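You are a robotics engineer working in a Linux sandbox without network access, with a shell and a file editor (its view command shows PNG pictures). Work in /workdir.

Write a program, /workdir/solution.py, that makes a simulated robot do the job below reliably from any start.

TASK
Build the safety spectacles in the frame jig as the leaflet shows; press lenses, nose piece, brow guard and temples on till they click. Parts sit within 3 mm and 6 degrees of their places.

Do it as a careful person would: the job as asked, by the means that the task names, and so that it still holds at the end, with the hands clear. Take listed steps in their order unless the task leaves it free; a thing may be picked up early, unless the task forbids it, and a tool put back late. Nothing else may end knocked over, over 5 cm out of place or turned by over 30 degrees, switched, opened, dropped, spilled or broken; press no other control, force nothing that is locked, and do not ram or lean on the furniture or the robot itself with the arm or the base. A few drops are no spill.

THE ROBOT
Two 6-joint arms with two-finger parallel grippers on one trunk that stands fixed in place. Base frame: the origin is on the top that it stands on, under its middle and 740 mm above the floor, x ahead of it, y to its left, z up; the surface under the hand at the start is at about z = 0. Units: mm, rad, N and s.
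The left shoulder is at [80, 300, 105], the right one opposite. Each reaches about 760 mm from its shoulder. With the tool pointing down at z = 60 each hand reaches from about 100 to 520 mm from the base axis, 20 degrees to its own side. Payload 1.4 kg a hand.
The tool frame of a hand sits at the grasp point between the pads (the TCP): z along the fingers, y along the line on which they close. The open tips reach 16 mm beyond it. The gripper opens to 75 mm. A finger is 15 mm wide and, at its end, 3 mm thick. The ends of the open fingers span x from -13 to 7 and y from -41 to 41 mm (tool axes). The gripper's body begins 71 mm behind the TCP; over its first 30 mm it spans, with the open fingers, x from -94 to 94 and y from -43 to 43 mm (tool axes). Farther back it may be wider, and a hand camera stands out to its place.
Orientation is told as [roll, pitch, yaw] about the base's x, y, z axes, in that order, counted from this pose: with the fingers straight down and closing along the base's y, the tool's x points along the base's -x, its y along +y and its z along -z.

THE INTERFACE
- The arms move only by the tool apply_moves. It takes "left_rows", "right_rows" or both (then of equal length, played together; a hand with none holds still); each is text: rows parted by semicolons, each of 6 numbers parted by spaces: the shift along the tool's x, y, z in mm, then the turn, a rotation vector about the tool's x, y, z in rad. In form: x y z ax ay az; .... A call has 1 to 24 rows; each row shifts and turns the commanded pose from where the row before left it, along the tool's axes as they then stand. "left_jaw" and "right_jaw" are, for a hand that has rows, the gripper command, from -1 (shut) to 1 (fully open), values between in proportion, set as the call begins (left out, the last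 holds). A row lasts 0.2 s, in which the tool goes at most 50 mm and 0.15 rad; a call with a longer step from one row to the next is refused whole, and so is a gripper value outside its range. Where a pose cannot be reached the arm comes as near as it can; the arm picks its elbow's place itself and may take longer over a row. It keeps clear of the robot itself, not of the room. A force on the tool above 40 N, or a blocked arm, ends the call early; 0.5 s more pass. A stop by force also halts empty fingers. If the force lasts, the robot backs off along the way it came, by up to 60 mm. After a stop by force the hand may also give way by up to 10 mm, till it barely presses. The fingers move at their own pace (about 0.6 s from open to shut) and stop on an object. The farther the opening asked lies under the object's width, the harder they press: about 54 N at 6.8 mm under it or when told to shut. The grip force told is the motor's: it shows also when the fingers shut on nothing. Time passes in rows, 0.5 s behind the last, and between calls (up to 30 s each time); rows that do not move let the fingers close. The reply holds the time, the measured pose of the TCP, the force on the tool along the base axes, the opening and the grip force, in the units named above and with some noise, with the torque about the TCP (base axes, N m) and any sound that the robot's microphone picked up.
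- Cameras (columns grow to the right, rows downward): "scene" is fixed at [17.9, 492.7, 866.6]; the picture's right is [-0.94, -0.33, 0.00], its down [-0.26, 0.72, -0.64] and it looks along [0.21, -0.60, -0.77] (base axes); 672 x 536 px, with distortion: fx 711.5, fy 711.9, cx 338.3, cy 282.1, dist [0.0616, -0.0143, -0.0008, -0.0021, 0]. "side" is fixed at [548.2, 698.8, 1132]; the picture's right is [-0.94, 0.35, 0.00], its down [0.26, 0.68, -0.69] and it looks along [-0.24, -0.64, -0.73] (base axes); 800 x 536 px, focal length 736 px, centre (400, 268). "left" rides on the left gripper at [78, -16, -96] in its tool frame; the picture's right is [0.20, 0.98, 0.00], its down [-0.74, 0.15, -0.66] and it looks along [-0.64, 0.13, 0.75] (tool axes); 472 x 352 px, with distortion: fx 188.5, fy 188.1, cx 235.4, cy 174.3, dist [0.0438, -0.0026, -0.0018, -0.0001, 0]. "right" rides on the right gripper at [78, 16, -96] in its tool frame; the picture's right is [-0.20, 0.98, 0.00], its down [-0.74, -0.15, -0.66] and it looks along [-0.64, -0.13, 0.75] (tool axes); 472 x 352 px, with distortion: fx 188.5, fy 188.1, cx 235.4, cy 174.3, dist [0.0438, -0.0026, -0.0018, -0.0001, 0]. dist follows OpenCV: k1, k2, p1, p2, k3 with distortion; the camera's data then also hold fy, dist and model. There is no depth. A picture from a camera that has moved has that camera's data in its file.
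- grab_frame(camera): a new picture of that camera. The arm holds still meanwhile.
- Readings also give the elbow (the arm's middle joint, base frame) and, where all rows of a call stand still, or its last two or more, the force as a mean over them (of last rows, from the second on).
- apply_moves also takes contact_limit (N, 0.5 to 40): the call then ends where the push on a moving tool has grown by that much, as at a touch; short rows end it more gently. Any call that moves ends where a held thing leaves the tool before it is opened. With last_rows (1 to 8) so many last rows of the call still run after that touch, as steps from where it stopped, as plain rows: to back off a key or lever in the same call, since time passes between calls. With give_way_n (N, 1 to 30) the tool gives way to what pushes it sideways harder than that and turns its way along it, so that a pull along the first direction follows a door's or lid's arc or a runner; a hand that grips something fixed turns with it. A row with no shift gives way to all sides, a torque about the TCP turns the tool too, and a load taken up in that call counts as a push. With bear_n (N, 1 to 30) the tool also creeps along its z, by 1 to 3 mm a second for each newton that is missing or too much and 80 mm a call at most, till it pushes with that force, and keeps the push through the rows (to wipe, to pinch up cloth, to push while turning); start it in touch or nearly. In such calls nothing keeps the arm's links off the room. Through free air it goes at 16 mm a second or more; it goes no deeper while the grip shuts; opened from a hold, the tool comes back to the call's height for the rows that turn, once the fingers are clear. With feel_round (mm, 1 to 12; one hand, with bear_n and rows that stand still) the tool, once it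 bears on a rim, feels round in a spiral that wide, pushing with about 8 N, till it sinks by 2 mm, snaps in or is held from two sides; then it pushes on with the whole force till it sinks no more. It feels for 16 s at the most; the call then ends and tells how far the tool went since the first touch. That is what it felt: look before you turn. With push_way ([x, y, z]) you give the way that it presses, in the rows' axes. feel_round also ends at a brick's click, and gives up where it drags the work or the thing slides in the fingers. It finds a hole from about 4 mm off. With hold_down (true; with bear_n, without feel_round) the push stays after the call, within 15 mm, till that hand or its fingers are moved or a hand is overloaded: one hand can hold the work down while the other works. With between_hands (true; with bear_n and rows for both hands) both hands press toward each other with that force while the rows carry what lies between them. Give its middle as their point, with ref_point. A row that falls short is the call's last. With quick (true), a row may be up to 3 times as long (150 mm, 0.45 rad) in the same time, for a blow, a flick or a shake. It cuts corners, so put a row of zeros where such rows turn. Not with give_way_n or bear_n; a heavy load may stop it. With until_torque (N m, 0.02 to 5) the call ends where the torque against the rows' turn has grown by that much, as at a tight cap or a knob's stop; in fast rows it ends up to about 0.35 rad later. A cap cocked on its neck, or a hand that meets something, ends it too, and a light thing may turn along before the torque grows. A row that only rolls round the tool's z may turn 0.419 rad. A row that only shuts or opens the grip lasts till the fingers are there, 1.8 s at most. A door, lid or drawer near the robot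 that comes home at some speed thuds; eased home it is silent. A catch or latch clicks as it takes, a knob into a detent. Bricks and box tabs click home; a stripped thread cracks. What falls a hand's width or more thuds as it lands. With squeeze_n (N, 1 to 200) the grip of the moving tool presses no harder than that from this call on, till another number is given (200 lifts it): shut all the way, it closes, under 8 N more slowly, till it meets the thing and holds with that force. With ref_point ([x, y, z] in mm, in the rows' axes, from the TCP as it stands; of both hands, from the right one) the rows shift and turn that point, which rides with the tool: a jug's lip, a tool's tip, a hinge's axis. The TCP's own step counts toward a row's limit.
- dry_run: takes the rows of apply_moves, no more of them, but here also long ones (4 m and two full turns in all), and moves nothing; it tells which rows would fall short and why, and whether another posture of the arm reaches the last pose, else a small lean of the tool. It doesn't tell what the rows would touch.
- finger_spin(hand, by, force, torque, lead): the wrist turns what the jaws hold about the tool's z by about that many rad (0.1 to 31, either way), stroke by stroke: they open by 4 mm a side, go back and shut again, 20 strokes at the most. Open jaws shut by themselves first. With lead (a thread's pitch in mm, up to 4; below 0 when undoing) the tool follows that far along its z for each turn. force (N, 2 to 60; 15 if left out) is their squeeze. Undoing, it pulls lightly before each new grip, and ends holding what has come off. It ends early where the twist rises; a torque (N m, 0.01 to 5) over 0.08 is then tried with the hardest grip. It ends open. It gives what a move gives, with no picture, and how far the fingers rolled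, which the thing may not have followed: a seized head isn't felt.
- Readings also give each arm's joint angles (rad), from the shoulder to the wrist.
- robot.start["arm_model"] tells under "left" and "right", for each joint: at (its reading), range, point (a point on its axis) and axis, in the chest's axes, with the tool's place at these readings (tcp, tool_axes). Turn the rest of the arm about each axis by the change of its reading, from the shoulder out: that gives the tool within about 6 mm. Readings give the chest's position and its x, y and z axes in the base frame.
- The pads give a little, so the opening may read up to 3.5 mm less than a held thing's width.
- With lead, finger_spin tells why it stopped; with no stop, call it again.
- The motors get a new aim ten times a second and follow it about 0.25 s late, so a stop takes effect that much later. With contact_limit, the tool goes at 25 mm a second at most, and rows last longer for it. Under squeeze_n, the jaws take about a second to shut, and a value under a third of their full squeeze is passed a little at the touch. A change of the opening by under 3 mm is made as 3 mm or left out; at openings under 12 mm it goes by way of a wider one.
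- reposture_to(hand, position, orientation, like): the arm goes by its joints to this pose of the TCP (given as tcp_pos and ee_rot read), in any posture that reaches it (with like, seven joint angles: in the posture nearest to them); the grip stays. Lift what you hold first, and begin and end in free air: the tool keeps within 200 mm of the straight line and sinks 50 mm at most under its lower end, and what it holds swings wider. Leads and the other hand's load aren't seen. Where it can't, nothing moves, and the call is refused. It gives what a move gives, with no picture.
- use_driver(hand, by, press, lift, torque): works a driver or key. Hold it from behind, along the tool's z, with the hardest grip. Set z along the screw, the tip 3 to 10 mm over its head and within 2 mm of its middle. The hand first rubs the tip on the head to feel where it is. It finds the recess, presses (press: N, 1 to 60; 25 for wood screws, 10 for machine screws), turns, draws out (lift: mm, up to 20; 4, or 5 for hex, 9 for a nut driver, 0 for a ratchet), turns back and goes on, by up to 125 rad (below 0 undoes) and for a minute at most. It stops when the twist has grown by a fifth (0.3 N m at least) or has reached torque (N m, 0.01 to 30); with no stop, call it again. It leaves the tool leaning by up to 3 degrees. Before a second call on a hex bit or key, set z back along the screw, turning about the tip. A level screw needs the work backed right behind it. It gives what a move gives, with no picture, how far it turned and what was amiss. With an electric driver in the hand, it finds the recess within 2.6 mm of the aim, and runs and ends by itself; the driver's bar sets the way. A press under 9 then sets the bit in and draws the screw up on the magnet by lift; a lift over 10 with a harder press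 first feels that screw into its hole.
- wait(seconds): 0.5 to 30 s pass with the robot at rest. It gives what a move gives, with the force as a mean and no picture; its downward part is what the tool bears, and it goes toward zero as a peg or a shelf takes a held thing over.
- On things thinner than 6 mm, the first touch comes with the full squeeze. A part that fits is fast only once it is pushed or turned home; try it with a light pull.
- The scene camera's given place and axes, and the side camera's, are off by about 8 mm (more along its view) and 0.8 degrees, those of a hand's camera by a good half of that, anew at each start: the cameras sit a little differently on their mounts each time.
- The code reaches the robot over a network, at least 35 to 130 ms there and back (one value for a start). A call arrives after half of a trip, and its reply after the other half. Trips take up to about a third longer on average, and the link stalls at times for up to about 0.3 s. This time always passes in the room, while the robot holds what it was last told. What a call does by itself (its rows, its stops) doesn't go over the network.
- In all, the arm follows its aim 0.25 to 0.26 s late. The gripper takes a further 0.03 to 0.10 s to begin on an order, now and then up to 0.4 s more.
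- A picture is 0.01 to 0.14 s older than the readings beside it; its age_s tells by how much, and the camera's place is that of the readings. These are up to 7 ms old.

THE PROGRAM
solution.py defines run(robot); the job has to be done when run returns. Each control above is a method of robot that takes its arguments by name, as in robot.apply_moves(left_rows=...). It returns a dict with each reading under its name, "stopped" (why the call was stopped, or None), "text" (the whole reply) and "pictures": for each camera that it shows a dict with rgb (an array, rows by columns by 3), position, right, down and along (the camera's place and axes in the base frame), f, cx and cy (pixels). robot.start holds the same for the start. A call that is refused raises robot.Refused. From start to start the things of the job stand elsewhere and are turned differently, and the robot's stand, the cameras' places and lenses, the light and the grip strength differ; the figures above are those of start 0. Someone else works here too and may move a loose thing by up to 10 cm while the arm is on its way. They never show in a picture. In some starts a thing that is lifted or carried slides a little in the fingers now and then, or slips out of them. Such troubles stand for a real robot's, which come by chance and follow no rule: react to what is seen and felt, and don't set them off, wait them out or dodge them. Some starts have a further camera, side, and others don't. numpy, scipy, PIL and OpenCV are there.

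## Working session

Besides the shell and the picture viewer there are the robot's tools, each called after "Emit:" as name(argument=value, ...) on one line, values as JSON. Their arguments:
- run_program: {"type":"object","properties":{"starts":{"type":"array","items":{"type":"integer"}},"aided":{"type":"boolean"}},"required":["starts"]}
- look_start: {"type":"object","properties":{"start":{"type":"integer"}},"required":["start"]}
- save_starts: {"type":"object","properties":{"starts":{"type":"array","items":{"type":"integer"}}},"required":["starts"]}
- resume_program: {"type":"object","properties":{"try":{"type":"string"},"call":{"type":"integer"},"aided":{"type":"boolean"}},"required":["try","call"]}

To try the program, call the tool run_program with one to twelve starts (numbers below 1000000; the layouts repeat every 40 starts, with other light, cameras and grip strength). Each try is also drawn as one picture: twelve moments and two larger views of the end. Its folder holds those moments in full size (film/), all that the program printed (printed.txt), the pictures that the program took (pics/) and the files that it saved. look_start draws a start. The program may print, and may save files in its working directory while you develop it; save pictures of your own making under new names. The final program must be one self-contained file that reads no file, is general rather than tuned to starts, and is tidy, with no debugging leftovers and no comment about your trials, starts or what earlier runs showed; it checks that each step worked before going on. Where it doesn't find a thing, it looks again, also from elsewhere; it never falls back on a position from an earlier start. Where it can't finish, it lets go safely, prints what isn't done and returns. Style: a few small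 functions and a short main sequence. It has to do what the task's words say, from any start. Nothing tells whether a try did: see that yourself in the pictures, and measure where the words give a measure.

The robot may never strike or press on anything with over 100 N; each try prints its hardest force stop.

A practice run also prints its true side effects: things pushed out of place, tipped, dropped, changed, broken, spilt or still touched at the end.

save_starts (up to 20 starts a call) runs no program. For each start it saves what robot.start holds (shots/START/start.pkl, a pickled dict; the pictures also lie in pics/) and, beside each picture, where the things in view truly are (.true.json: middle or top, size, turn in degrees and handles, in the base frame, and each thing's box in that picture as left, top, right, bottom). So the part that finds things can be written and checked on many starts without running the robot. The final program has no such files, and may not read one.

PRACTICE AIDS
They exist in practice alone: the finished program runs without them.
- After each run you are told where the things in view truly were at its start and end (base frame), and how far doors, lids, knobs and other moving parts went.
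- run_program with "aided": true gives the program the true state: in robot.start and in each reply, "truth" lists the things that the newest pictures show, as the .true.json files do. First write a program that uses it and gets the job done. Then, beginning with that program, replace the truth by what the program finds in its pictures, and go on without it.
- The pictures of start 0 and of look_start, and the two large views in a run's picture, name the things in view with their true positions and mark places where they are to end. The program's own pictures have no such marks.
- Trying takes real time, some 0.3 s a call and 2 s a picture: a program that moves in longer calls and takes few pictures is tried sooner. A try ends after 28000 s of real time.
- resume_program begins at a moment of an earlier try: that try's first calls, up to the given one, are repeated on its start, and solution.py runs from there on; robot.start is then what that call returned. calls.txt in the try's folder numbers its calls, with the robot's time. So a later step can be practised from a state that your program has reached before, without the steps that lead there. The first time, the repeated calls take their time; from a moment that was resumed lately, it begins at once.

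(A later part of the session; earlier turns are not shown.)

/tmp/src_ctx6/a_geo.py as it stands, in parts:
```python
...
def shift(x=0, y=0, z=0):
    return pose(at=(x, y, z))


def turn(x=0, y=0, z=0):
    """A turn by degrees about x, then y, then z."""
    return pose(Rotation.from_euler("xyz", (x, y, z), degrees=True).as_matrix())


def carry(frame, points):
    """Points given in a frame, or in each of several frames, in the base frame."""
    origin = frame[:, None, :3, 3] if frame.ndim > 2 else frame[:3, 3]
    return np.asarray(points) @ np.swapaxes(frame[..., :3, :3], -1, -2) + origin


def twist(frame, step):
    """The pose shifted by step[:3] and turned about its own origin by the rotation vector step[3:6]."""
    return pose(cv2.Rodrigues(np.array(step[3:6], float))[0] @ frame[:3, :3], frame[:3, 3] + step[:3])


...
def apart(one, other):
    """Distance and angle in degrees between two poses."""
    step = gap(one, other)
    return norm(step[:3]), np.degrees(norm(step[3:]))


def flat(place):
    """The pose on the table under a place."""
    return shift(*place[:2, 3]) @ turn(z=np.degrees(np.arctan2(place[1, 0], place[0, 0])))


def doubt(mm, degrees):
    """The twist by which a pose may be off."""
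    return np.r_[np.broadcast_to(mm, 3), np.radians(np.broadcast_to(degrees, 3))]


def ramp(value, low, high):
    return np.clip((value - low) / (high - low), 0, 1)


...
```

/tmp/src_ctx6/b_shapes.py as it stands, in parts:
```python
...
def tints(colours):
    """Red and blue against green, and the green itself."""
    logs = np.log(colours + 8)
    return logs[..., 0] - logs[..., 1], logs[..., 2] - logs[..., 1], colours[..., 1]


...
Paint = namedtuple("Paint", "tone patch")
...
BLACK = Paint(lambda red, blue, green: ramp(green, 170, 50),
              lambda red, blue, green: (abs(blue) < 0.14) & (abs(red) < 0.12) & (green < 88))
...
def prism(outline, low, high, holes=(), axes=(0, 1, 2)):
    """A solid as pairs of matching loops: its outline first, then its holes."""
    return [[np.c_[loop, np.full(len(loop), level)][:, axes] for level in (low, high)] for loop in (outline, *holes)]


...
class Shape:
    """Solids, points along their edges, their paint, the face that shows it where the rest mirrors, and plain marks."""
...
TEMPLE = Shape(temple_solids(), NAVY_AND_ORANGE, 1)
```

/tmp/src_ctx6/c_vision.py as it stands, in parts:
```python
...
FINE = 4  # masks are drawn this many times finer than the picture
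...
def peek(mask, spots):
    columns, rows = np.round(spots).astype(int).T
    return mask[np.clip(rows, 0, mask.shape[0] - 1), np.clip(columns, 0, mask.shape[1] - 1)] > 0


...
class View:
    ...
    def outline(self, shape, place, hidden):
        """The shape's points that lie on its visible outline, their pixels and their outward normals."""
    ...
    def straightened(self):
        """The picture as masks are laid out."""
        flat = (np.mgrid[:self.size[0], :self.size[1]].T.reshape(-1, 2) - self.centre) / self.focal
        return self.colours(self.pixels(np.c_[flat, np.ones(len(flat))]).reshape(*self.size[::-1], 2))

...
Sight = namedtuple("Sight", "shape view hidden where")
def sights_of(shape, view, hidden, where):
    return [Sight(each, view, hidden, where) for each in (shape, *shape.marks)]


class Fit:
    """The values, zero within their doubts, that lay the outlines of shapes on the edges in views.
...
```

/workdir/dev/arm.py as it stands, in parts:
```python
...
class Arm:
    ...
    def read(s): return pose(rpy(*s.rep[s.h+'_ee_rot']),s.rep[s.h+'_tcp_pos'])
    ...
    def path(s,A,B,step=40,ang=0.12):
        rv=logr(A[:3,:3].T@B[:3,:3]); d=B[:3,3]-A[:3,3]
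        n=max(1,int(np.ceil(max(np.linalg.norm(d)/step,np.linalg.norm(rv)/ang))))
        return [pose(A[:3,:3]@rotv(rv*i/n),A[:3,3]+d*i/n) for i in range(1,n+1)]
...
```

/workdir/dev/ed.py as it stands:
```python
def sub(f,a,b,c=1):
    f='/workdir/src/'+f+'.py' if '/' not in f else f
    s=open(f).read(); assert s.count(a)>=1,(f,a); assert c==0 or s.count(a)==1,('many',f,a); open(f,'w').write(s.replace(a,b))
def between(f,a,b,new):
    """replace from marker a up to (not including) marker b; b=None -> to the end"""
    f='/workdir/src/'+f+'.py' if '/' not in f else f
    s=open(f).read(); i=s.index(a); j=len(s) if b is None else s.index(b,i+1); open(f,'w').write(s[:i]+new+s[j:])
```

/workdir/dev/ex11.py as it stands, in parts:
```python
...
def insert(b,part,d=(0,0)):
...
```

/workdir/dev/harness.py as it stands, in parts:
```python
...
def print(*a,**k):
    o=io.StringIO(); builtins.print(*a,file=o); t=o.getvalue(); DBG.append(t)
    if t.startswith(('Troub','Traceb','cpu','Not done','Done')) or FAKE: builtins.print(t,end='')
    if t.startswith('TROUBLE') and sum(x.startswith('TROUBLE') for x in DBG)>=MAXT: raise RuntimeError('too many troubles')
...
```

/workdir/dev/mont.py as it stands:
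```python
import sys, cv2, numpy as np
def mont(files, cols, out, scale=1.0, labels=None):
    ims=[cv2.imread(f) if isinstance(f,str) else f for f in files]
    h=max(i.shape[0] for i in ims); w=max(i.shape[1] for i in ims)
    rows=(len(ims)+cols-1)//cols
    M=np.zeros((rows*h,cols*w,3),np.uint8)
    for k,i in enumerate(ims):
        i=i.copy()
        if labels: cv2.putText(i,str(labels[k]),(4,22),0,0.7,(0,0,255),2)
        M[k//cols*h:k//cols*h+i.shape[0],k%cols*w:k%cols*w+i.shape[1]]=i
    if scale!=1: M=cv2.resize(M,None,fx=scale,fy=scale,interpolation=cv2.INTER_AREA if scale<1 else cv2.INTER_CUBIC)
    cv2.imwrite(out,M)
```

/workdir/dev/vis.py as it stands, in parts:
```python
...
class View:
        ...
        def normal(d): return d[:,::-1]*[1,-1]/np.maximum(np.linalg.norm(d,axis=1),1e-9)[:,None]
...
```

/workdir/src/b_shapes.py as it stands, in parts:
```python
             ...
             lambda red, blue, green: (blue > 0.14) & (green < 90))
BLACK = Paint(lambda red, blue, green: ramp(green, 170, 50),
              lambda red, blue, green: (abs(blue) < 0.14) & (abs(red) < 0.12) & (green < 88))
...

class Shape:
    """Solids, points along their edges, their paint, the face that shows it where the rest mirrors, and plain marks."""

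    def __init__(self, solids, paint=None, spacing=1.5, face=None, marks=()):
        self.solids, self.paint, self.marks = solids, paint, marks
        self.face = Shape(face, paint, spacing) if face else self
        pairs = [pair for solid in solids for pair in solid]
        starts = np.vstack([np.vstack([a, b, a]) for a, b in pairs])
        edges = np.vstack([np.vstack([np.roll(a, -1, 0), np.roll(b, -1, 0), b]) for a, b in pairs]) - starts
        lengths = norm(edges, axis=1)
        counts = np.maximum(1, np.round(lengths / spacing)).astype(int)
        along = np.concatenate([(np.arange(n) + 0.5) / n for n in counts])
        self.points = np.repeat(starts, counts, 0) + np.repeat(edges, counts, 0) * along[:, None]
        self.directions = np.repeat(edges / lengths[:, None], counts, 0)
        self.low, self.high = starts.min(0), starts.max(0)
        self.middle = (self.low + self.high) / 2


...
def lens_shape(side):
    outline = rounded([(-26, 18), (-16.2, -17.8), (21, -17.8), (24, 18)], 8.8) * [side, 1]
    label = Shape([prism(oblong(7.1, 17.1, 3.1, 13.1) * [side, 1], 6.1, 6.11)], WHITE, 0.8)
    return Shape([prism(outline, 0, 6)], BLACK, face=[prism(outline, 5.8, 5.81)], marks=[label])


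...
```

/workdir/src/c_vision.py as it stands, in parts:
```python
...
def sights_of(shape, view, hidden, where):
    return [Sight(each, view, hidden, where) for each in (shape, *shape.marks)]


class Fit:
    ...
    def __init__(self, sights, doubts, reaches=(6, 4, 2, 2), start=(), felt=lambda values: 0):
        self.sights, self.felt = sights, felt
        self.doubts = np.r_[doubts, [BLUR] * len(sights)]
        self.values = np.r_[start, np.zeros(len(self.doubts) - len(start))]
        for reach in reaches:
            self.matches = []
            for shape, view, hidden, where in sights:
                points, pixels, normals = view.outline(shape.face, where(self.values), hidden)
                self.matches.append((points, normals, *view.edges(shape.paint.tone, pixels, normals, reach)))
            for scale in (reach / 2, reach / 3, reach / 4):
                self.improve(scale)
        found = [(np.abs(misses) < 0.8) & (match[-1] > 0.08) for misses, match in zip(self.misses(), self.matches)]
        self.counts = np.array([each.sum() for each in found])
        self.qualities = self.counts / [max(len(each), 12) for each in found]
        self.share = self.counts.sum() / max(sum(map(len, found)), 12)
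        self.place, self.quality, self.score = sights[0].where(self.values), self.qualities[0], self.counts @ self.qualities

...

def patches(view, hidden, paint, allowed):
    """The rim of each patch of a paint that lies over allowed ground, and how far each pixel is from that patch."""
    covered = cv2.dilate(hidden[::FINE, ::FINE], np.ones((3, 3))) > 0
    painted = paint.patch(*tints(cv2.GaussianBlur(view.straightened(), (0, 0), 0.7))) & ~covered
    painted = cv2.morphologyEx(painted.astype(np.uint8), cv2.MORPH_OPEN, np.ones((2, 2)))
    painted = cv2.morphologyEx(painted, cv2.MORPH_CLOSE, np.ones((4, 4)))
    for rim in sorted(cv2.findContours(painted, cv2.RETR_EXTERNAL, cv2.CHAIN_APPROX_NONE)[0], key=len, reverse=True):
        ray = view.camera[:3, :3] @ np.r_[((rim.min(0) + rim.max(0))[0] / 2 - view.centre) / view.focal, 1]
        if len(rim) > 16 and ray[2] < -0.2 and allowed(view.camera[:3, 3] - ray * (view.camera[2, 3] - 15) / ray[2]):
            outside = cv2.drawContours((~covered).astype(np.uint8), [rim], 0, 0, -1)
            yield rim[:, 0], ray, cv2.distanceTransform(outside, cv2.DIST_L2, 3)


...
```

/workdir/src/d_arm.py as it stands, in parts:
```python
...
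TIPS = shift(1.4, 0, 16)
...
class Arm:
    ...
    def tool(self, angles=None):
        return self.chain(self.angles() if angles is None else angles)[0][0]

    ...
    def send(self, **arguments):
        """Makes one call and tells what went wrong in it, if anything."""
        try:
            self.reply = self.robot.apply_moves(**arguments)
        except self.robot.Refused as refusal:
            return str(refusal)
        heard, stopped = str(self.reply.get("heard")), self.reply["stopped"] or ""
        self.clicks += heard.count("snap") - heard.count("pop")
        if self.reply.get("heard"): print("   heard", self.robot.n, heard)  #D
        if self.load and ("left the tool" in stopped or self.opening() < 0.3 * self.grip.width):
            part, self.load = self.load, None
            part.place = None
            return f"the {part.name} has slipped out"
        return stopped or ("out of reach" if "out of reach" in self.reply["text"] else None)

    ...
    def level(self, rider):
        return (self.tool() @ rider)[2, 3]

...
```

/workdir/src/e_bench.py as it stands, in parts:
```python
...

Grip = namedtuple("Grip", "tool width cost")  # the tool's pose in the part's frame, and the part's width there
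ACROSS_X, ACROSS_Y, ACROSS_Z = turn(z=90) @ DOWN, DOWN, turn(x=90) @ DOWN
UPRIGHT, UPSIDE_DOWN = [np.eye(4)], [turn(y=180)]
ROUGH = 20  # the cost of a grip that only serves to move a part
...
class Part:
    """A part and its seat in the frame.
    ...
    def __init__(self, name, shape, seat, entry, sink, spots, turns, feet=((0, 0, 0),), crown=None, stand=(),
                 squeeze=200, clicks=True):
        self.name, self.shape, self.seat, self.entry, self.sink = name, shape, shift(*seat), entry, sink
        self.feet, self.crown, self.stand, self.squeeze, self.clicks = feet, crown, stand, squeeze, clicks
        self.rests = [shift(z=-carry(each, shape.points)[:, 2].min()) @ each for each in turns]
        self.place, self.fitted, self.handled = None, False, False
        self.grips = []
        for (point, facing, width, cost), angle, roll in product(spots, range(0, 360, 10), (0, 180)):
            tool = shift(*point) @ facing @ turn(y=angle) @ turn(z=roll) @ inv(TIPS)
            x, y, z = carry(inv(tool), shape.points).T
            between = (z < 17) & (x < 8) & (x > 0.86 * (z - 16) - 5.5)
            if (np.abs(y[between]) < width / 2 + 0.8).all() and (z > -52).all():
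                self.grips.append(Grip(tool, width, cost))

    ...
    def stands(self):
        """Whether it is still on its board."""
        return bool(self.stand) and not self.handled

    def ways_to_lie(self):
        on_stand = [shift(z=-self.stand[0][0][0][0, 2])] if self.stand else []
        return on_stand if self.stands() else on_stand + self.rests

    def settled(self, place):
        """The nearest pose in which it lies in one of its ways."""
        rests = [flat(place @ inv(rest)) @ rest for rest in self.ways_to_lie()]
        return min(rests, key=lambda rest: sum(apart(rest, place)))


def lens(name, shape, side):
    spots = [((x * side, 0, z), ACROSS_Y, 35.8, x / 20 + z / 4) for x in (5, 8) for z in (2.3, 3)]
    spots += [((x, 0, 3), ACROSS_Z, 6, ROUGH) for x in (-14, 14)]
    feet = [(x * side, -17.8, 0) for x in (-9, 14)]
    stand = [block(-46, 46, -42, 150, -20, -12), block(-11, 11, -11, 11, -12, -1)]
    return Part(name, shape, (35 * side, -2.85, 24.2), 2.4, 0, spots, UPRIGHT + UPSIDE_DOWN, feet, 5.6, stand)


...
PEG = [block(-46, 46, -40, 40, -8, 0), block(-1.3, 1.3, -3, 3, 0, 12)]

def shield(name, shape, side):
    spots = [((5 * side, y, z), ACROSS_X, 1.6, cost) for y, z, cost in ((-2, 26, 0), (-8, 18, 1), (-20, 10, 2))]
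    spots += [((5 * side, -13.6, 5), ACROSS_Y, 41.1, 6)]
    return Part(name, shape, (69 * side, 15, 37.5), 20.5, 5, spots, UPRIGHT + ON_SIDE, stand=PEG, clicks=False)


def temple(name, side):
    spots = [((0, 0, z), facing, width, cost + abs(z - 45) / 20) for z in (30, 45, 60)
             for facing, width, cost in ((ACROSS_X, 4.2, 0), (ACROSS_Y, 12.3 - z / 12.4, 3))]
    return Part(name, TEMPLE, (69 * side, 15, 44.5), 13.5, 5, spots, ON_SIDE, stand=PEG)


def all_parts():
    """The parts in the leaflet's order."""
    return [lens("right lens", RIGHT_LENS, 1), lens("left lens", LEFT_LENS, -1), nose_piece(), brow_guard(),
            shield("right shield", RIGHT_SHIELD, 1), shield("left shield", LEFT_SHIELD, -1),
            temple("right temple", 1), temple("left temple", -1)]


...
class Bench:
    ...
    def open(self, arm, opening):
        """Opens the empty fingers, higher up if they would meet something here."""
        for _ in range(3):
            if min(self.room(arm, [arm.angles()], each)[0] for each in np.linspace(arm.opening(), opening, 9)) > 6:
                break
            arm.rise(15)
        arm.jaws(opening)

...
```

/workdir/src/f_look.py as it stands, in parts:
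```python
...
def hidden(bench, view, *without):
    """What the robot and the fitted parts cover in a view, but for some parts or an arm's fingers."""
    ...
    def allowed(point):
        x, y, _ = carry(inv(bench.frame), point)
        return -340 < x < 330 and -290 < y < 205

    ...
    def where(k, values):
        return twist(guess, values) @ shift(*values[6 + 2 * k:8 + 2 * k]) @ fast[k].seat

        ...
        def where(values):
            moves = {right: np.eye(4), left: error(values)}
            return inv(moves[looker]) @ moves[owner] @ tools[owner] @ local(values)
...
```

```bash
cd /workdir; python - <<'E'
import sys; sys.path.insert(0,'dev')
from ed import *
# ---- shapes
between('b_shapes','class Shape:','        pairs = [pair','''class Shape:
    """Solids, points along their edges, their paint, and the shapes that show in a picture from above and below."""

    def __init__(self, solids, paint=None, spacing=1.5, marks=(), faces=None):
        self.solids, self.paint, self.faces = solids, paint, faces or [[self, *marks]] * 2
''')
sub('b_shapes','''        self.middle = (self.low + self.high) / 2
''','''        self.middle, self.size = (self.low + self.high) / 2, norm(self.high - self.low)

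    def shown(self, place, view):
        return self.faces[int((inv(place) @ view.camera)[2, 3] < 0)]
''')
sub('b_shapes','''    return Shape([prism(outline, 0, 6)], BLACK, face=[prism(outline, 5.8, 5.81)], marks=[label])''',
'''    top, bottom = (Shape([prism(outline, level, level + 0.01)], BLACK) for level in (5.8, 0.2))
    return Shape([prism(outline, 0, 6)], BLACK, faces=[[top, label], [bottom]])''')
sub('a_geo','BLACK = Paint(lambda red, blue, green: ramp(green, 170, 50),','BLACK = Paint(lambda red, blue, green: ramp(green, 170, 50) * (1 - 0.6 * ramp(blue, 0.15, 0.4)),')
# ---- vision
sub('c_vision','''    return [Sight(each, view, hidden, where) for each in (shape, *shape.marks)]''','''    return [Sight(each, view, hidden, where) for each in shape.shown(where(np.zeros(12)), view)]''')
sub('c_vision','view.outline(shape.face, where','view.outline(shape, where')
between('c_vision','def patches(',None,'''# A patch of paint: pixels on its rim, their span, the ray through its middle, and each pixel's distance from the paint.
Patch = namedtuple("Patch", "view hidden rim span ray distance")


def patches(view, hidden, shape, allowed):
    """The patches over allowed ground that have a shape's paint and about its size."""
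    covered = cv2.dilate(hidden[::FINE, ::FINE], np.ones((3, 3)))
    painted = shape.paint.patch(*tints(cv2.GaussianBlur(view.straightened(), (0, 0), 0.7))) & (covered == 0)
    painted = cv2.morphologyEx(painted.astype(np.uint8), cv2.MORPH_OPEN, np.ones((2, 2)))
    painted = cv2.morphologyEx(painted, cv2.MORPH_CLOSE, np.ones((4, 4)))
    rims = [rim for rim in cv2.findContours(painted, cv2.RETR_EXTERNAL, cv2.CHAIN_APPROX_NONE)[0] if len(rim) > 16]
    distance = cv2.distanceTransform(cv2.drawContours(1 - covered, rims, -1, 0, -1), cv2.DIST_L2, 3)
    for rim in (rim[:, 0] for rim in rims):
        ray = view.camera[:3, :3] @ np.r_[((rim.min(0) + rim.max(0)) / 2 - view.centre) / view.focal, 1]
        depth, span = (view.camera[2, 3] - 15) / max(-ray[2], 0.01), norm(np.ptp(rim, axis=0))
        free = rim[~peek(cv2.dilate(covered, np.ones((3, 3))), rim)]
        if (ray[2] < -0.2 and len(free) > 10 and 0.3 < span * depth / view.focal[0] / shape.size < 2.6
                and allowed(view.camera[:3, 3] + ray * depth)):
            yield Patch(view, hidden, free[::len(free) // 50 + 1], span, ray / norm(ray), distance)


def cloud_spots(view, points, places):
    clouds = carry(inv(view.camera) @ places, points)
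    return view.spots(clouds.reshape(-1, 3)).reshape(len(places), -1, 2) / FINE


def centred(points, places, patches):
    """The places, shifted so that the points lie amid the patches. With a single patch they keep their level."""
    places, eye, ray = places.copy(), patches[0].view.camera[:3, 3], patches[0].ray
    middles = carry(places, points).mean(1)
    places[:, :3, 3] += eye + ray * (middles[:, 2:] - eye[2]) / ray[2] - middles
    sideways = [np.eye(3) - np.outer(patch.ray, patch.ray) for patch in patches]
    for _ in range(3):
        pull = 0
        for (view, _, _, _, ray, _), side in zip(patches, sideways):
            spots, local = cloud_spots(view, points, places), carry(inv(view.camera) @ places, points).mean(1)
            off = view.spots(ray[None] @ view.camera[:3, :3] * 100) / FINE - (spots.min(1) + spots.max(1)) / 2
            pull += off * local[:, 2:] / view.focal @ view.camera[:3, :2].T @ side
        places[:, :3, 3] += pull @ inv(sum(sideways) + np.diag([0, 0, 0.02]))
    return places


def misfits(points, places, patches):
    """How badly the points match the patches at each place, as a share of their span."""
    costs = 0
    for view, _, rim, span, _, distance in patches:
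        spots = cloud_spots(view, points, places)
        columns, rows = np.clip(spots, 0, view.size - 1).round().astype(int).T
        costs += (distance[rows, columns].mean(0) + [cKDTree(each).query(rim)[0].mean() for each in spots]) / span
    return costs / len(patches)


def lay(shape, rest, patches, dice=None):
    """The misfits and places, best first, of a shape turned in a rest to match patches. With dice it may lean."""
    points = shape.shown(rest, patches[0].view)[0].points
    points = points[::len(points) // 200 + 1]
    places = centred(points, np.array([turn(z=yaw) @ rest for yaw in range(0, 360, 12)]), patches)
    costs = misfits(points, places, patches)
    for spread in (1, 0.8, 0.6, 0.4, 0.25, 0.15) if dice else ():
        best = places[np.argsort(costs)[:8]] @ shift(*shape.middle)
        steps = dice.normal(0, spread * doubt(shape.size / 12, [22, 22, 10]), (30, 6)) * np.linspace(0, 1, 30)[:, None]
        places = np.array([twist(place, step) for place in best for step in steps]) @ shift(*-shape.middle)
        sunk = np.maximum(-2 - carry(places, points)[..., 2].min(1), 0)
        costs = misfits(points, places, patches) + sunk / shape.size / 2
    return [(costs[k], places[k]) for k in np.argsort(costs)]


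def spot(view, hidden, shape, rests, allowed):
    """Fits of a shape, lying in one of its rests, to the patches of its paint."""
    fits = []
    for patch in patches(view, hidden, shape, allowed):
        matches = sorted((match for rest in rests for match in lay(shape, rest, [patch])), key=lambda match: match[0])
        for misfit, place in (match for match in matches[:4] if match[0] < 0.25):
            fit = Fit(sights_of(shape, view, hidden, partial(twist, place)), doubt([9, 9, 4], [2, 2, 12]), (5, 3, 2, 2))
            fit.misfit, fit.patch = misfit, patch
            fits.append(fit)
    return sorted(fits, key=lambda fit: fit.misfit - fit.quality / 4)
''')
# ---- parts
between('e_bench','    def settled(self','def lens(name','''    def settled(self, place):
        """The nearest pose in which it lies in one of its ways, at its own level if that is plainly another."""
        rests = [flat(place @ inv(rest)) @ rest for rest in self.ways_to_lie()]
        rest = min(rests, key=lambda rest: sum(apart(rest, place)))
        off = carry(place, self.shape.middle) - carry(rest, self.shape.middle)
        return shift(*off * [1, 1, off[2] > 5 and not self.stands()]) @ rest


''')
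sub('e_bench','''self.place, self.fitted, self.handled = None, False, False''','''self.place, self.lost_at, self.fitted, self.handled = None, None, False, False''')
sub('e_bench','''Grip = namedtuple("Grip", "tool width cost")  # the tool's pose in the part's frame, and the part's width there''',
'''# The tool's pose in the part's frame, the part's width there, and by how much the fingers come at it askew.
Grip = namedtuple("Grip", "tool width cost skew", defaults=[np.eye(4)])''')
between('e_bench','def shield(name','def temple(name','''def shield(name, shape, side):
    spots = [((5 * side, y, z), ACROSS_X, 1.6, cost)
             for y, z, cost in ((-2, 26, 0), (-8, 18, 1), (-20, 10, 2), (-27, 7, ROUGH), (0, 36, ROUGH))]
    spots += [((5 * side, -13.6, 5), ACROSS_Y, 41.1, 6), ((4.5 * side, 2, 21), ACROSS_Z, 42, ROUGH),
              ((side, 0, 2.8), ACROSS_Z, 5.6, ROUGH - 10), ((side, 0, 2.8), ACROSS_Y, 11.7, ROUGH - 10)]
    on_collar = turn(y=-90 * side) @ twist(np.eye(4), np.array([0, 0, 0, 0, 0.183, 0.204]) * side)
    return Part(name, shape, (69 * side, 15, 37.5), 20.5, 5, spots, UPRIGHT + [turn(y=90 * side), on_collar],
                stand=PEG, clicks=False)


''')
sub('e_bench','ROUGH - 10), ((side','ROUGH), ((side'); sub('e_bench','ROUGH - 10)]','ROUGH)]')
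sub('e_bench','''    return Part(name, TEMPLE,''','''    spots += [((0, 0, z), ACROSS_Y, width, ROUGH) for z, width in ((7, 11.4), (85, 7.2))]
    spots += [((0, 0, z), ACROSS_X, width, ROUGH) for z, width in ((7, 6.2), (85, 5.6))]
    return Part(name, TEMPLE,''')
sub('d_arm','''            part.place = None
''','''            part.place, part.lost_at = None, (self.tool() @ TIPS)[:3, 3] * [1, 1, 0]
''')
E
cat > dev/q.py <<'E'
from L import *
for p in all_parts()[4:6]:
    for r in p.rests:
        P=carry(r,p.shape.points); s=p.seat[0,3]/69
        print(p.name,r[2,:3],[round(carry(r,(4.2*s,y,z))[2],1) for y,z in((-34.2,13.8),(-8.9,42),(6.9,42),(-34.2,0),(6.9,0))],round(carry(r,(-3.3*s,-5.85,5.6))[2],1))
print([len(p.grips) for p in all_parts()])
E
python dev/q.py
```

```text
right shield [0. 0. 1.] [np.float64(13.8), np.float64(42.0), np.float64(42.0), np.float64(0.0), np.float64(0.0)] 5.6
right shield [-1.  0.  0.] [np.float64(1.6), np.float64(1.6), np.float64(1.6), np.float64(1.6), np.float64(1.6)] 9.1
right shield [1. 0. 0.] [np.float64(7.5), np.float64(7.5), np.float64(7.5), np.float64(7.5), np.float64(7.5)] 0.0
left shield [0. 0. 1.] [np.float64(13.8), np.float64(42.0), np.float64(42.0), np.float64(0.0), np.float64(0.0)] 5.6
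left shield [-1.  0.  0.] [np.float64(7.5), np.float64(7.5), np.float64(7.5), np.float64(7.5), np.float64(7.5)] 0.0
left shield [1. 0. 0.] [np.float64(1.6), np.float64(1.6), np.float64(1.6), np.float64(1.6), np.float64(1.6)] 9.1
[432, 432, 1956, 552, 223, 223, 264, 264]Traceback (most recent call last):
  File "<stdin>", line 19, in <module>
  File "/workdir/dev/ed.py", line 3, in sub
    s=open(f).read(); assert s.count(a)>=1,(f,a); assert c==0 or s.count(a)==1,('many',f,a); open(f,'w').write(s.replace(a,b))
                             ^^^^^^^^^^^^^
AssertionError: ('/workdir/src/a_geo.py', 'BLACK = Paint(lambda red, blue, green: ramp(green, 170, 50),')
```

```bash
cd /workdir; cat > dev/ed.py <<'E'
import glob
def find(f,a):
    fs=[f] if '/' in f else ['/workdir/src/'+f+'.py']+sorted(glob.glob('/workdir/src/*.py'))
    for f in fs:
        if a in open(f).read(): return f
    print('NOT FOUND:',a[:90])
def sub(f,a,b,c=1):
    f=find(f,a)
    if not f: return
    s=open(f).read()
    if c and s.count(a)>1: return print('MANY:',a[:90])
    open(f,'w').write(s.replace(a,b))
def between(f,a,b,new):
    """replace from marker a up to (not including) marker b; b=None -> to the end"""
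    f=find(f,a)
    if not f: return
    s=open(f).read(); i=s.index(a); j=len(s) if b is None else s.find(b,i+1)
    if j<0: return print('NO END:',b[:90])
    open(f,'w').write(s[:i]+new+s[j:])
E
python - <<'E'
import sys; sys.path.insert(0,'dev')
from ed import *
sub('b_shapes','BLACK = Paint(lambda red, blue, green: ramp(green, 170, 50),','BLACK = Paint(lambda red, blue, green: ramp(green, 170, 50) * (1 - 0.6 * ramp(blue, 0.15, 0.4)),')
sub('c_vision','''    return [Sight(each, view, hidden, where) for each in (shape, *shape.marks)]''','''    return [Sight(each, view, hidden, where) for each in shape.shown(where(np.zeros(12)), view)]''')
sub('c_vision','view.outline(shape.face, where','view.outline(shape, where')
between('c_vision','def patches(',None,'''# A patch of paint: pixels on its rim, their span, the ray through its middle, and each pixel's distance from the paint.
Patch = namedtuple("Patch", "view hidden rim span ray distance")


def patches(view, hidden, shape, allowed):
    """The patches over allowed ground that have a shape's paint and about its size."""
    covered = cv2.dilate(hidden[::FINE, ::FINE], np.ones((3, 3)))
    painted = shape.paint.patch(*tints(cv2.GaussianBlur(view.straightened(), (0, 0), 0.7))) & (covered == 0)
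    painted = cv2.morphologyEx(painted.astype(np.uint8), cv2.MORPH_OPEN, np.ones((2, 2)))
    painted = cv2.morphologyEx(painted, cv2.MORPH_CLOSE, np.ones((4, 4)))
    rims = [rim for rim in cv2.findContours(painted, cv2.RETR_EXTERNAL, cv2.CHAIN_APPROX_NONE)[0] if len(rim) > 16]
    distance = cv2.distanceTransform(cv2.drawContours(1 - covered, rims, -1, 0, -1), cv2.DIST_L2, 3)
    for rim in (rim[:, 0] for rim in rims):
        ray = view.camera[:3, :3] @ np.r_[((rim.min(0) + rim.max(0)) / 2 - view.centre) / view.focal, 1]
        depth, span = (view.camera[2, 3] - 15) / max(-ray[2], 0.01), norm(np.ptp(rim, axis=0))
        free = rim[~peek(cv2.dilate(covered, np.ones((3, 3))), rim)]
        if (ray[2] < -0.2 and len(free) > 10 and 0.3 < span * depth / view.focal[0] / shape.size < 2.6
                and allowed(view.camera[:3, 3] + ray * depth)):
            yield Patch(view, hidden, free[::len(free) // 50 + 1], span, ray / norm(ray), distance)


def cloud_spots(view, points, places):
    clouds = carry(inv(view.camera) @ places, points)
    return view.spots(clouds.reshape(-1, 3)).reshape(len(places), -1, 2) / FINE


def centred(points, places, patches):
    """The places, shifted so that the points lie amid the patches. With a single patch they keep their level."""
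    places, eye, ray = places.copy(), patches[0].view.camera[:3, 3], patches[0].ray
    middles = carry(places, points).mean(1)
    places[:, :3, 3] += eye + ray * (middles[:, 2:] - eye[2]) / ray[2] - middles
    sideways = [np.eye(3) - np.outer(patch.ray, patch.ray) for patch in patches]
    for _ in range(3):
        pull = 0
        for (view, _, _, _, ray, _), side in zip(patches, sideways):
            spots, local = cloud_spots(view, points, places), carry(inv(view.camera) @ places, points).mean(1)
            off = view.spots(ray[None] @ view.camera[:3, :3] * 100) / FINE - (spots.min(1) + spots.max(1)) / 2
            pull += off * local[:, 2:] / view.focal @ view.camera[:3, :2].T @ side
        places[:, :3, 3] += pull @ inv(sum(sideways) + np.diag([0, 0, 0.02]))
    return places


def misfits(points, places, patches):
    """How badly the points match the patches at each place, as a share of their span."""
    costs = 0
    for view, _, rim, span, _, distance in patches:
        spots = cloud_spots(view, points, places)
        columns, rows = np.clip(spots, 0, view.size - 1).round().astype(int).T
        costs += (distance[rows, columns].mean(0) + [cKDTree(each).query(rim)[0].mean() for each in spots]) / span
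    return costs / len(patches)


def lay(shape, rest, patches, dice=None):
    """The misfits and places, best first, of a shape turned in a rest to match patches. With dice it may lean."""
    points = shape.shown(rest, patches[0].view)[0].points
    points = points[::len(points) // 200 + 1]
    places = centred(points, np.array([turn(z=yaw) @ rest for yaw in range(0, 360, 12)]), patches)
    costs = misfits(points, places, patches)
    for spread in (1, 0.8, 0.6, 0.4, 0.25, 0.15) if dice else ():
        best = places[np.argsort(costs)[:8]] @ shift(*shape.middle)
        steps = dice.normal(0, spread * doubt(shape.size / 12, [22, 22, 10]), (30, 6)) * np.linspace(0, 1, 30)[:, None]
        places = np.array([twist(place, step) for place in best for step in steps]) @ shift(*-shape.middle)
        sunk = np.maximum(-2 - carry(places, points)[..., 2].min(1), 0)
        costs = misfits(points, places, patches) + sunk / shape.size / 2
    return [(costs[k], places[k]) for k in np.argsort(costs)]


def spot(view, hidden, shape, rests, allowed):
    """Fits of a shape, lying in one of its rests, to the patches of its paint."""
    fits = []
    for patch in patches(view, hidden, shape, allowed):
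        matches = sorted((match for rest in rests for match in lay(shape, rest, [patch])), key=lambda match: match[0])
        for misfit, place in (match for match in matches[:4] if match[0] < 0.25):
            fit = Fit(sights_of(shape, view, hidden, partial(twist, place)), doubt([9, 9, 4], [2, 2, 12]), (5, 3, 2, 2))
            fit.misfit, fit.patch = misfit, patch
            fits.append(fit)
    return sorted(fits, key=lambda fit: fit.misfit - fit.quality / 4)
''')
between('e_bench','    def settled(self','def lens(name','''    def settled(self, place):
        """The nearest pose in which it lies in one of its ways, at its own level if that is plainly another."""
        rests = [flat(place @ inv(rest)) @ rest for rest in self.ways_to_lie()]
        rest = min(rests, key=lambda rest: sum(apart(rest, place)))
        off = carry(place, self.shape.middle) - carry(rest, self.shape.middle)
        return shift(*off * [1, 1, off[2] > 5 and not self.stands()]) @ rest


''')
sub('e_bench','''self.place, self.fitted, self.handled = None, False, False''','''self.place, self.lost_at, self.fitted, self.handled = None, None, False, False''')
sub('e_bench','''Grip = namedtuple("Grip", "tool width cost")  # the tool's pose in the part's frame, and the part's width there''',
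'''# The tool's pose in the part's frame, the part's width there, and by how much the fingers come at it askew.
Grip = namedtuple("Grip", "tool width cost skew", defaults=[np.eye(4)])''')
between('e_bench','def shield(name','def temple(name','''def shield(name, shape, side):
    spots = [((5 * side, y, z), ACROSS_X, 1.6, cost)
             for y, z, cost in ((-2, 26, 0), (-8, 18, 1), (-20, 10, 2), (-27, 7, ROUGH), (0, 36, ROUGH))]
    spots += [((5 * side, -13.6, 5), ACROSS_Y, 41.1, 6), ((4.5 * side, 2, 21), ACROSS_Z, 42, ROUGH),
              ((side, 0, 2.8), ACROSS_Z, 5.6, ROUGH), ((side, 0, 2.8), ACROSS_Y, 11.7, ROUGH)]
    on_collar = turn(y=-90 * side) @ twist(np.eye(4), np.array([0, 0, 0, 0, -0.183, -0.204]) * side)
    return Part(name, shape, (69 * side, 15, 37.5), 20.5, 5, spots, UPRIGHT + [turn(y=90 * side), on_collar],
                stand=PEG, clicks=False)


''')
sub('e_bench','''    return Part(name, TEMPLE,''','''    spots += [((0, 0, z), ACROSS_Y, width, ROUGH) for z, width in ((7, 11.4), (85, 7.2))]
    spots += [((0, 0, z), ACROSS_X, width, ROUGH) for z, width in ((7, 6.2), (85, 5.6))]
    return Part(name, TEMPLE,''')
sub('d_arm','''            part.place = None
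''','''            part.place, part.lost_at = None, (self.tool() @ TIPS)[:3, 3] * [1, 1, 0]
''')
E
python dev/q.py
```

```text
right shield [0. 0. 1.] [np.float64(13.8), np.float64(42.0), np.float64(42.0), np.float64(0.0), np.float64(0.0)] 5.6
right shield [-1.  0.  0.] [np.float64(1.6), np.float64(1.6), np.float64(1.6), np.float64(1.6), np.float64(1.6)] 9.1
right shield [ 0.96  0.2  -0.18] [np.float64(-0.0), np.float64(0.0), np.float64(3.2), np.float64(2.5), np.float64(10.8)] -0.0
left shield [0. 0. 1.] [np.float64(13.8), np.float64(42.0), np.float64(42.0), np.float64(0.0), np.float64(0.0)] 5.6
left shield [1. 0. 0.] [np.float64(1.6), np.float64(1.6), np.float64(1.6), np.float64(1.6), np.float64(1.6)] 9.1
left shield [-0.96  0.2  -0.18] [np.float64(-0.0), np.float64(0.0), np.float64(3.2), np.float64(2.5), np.float64(10.8)] -0.0
[432, 432, 1956, 552, 425, 425, 424, 424]
```

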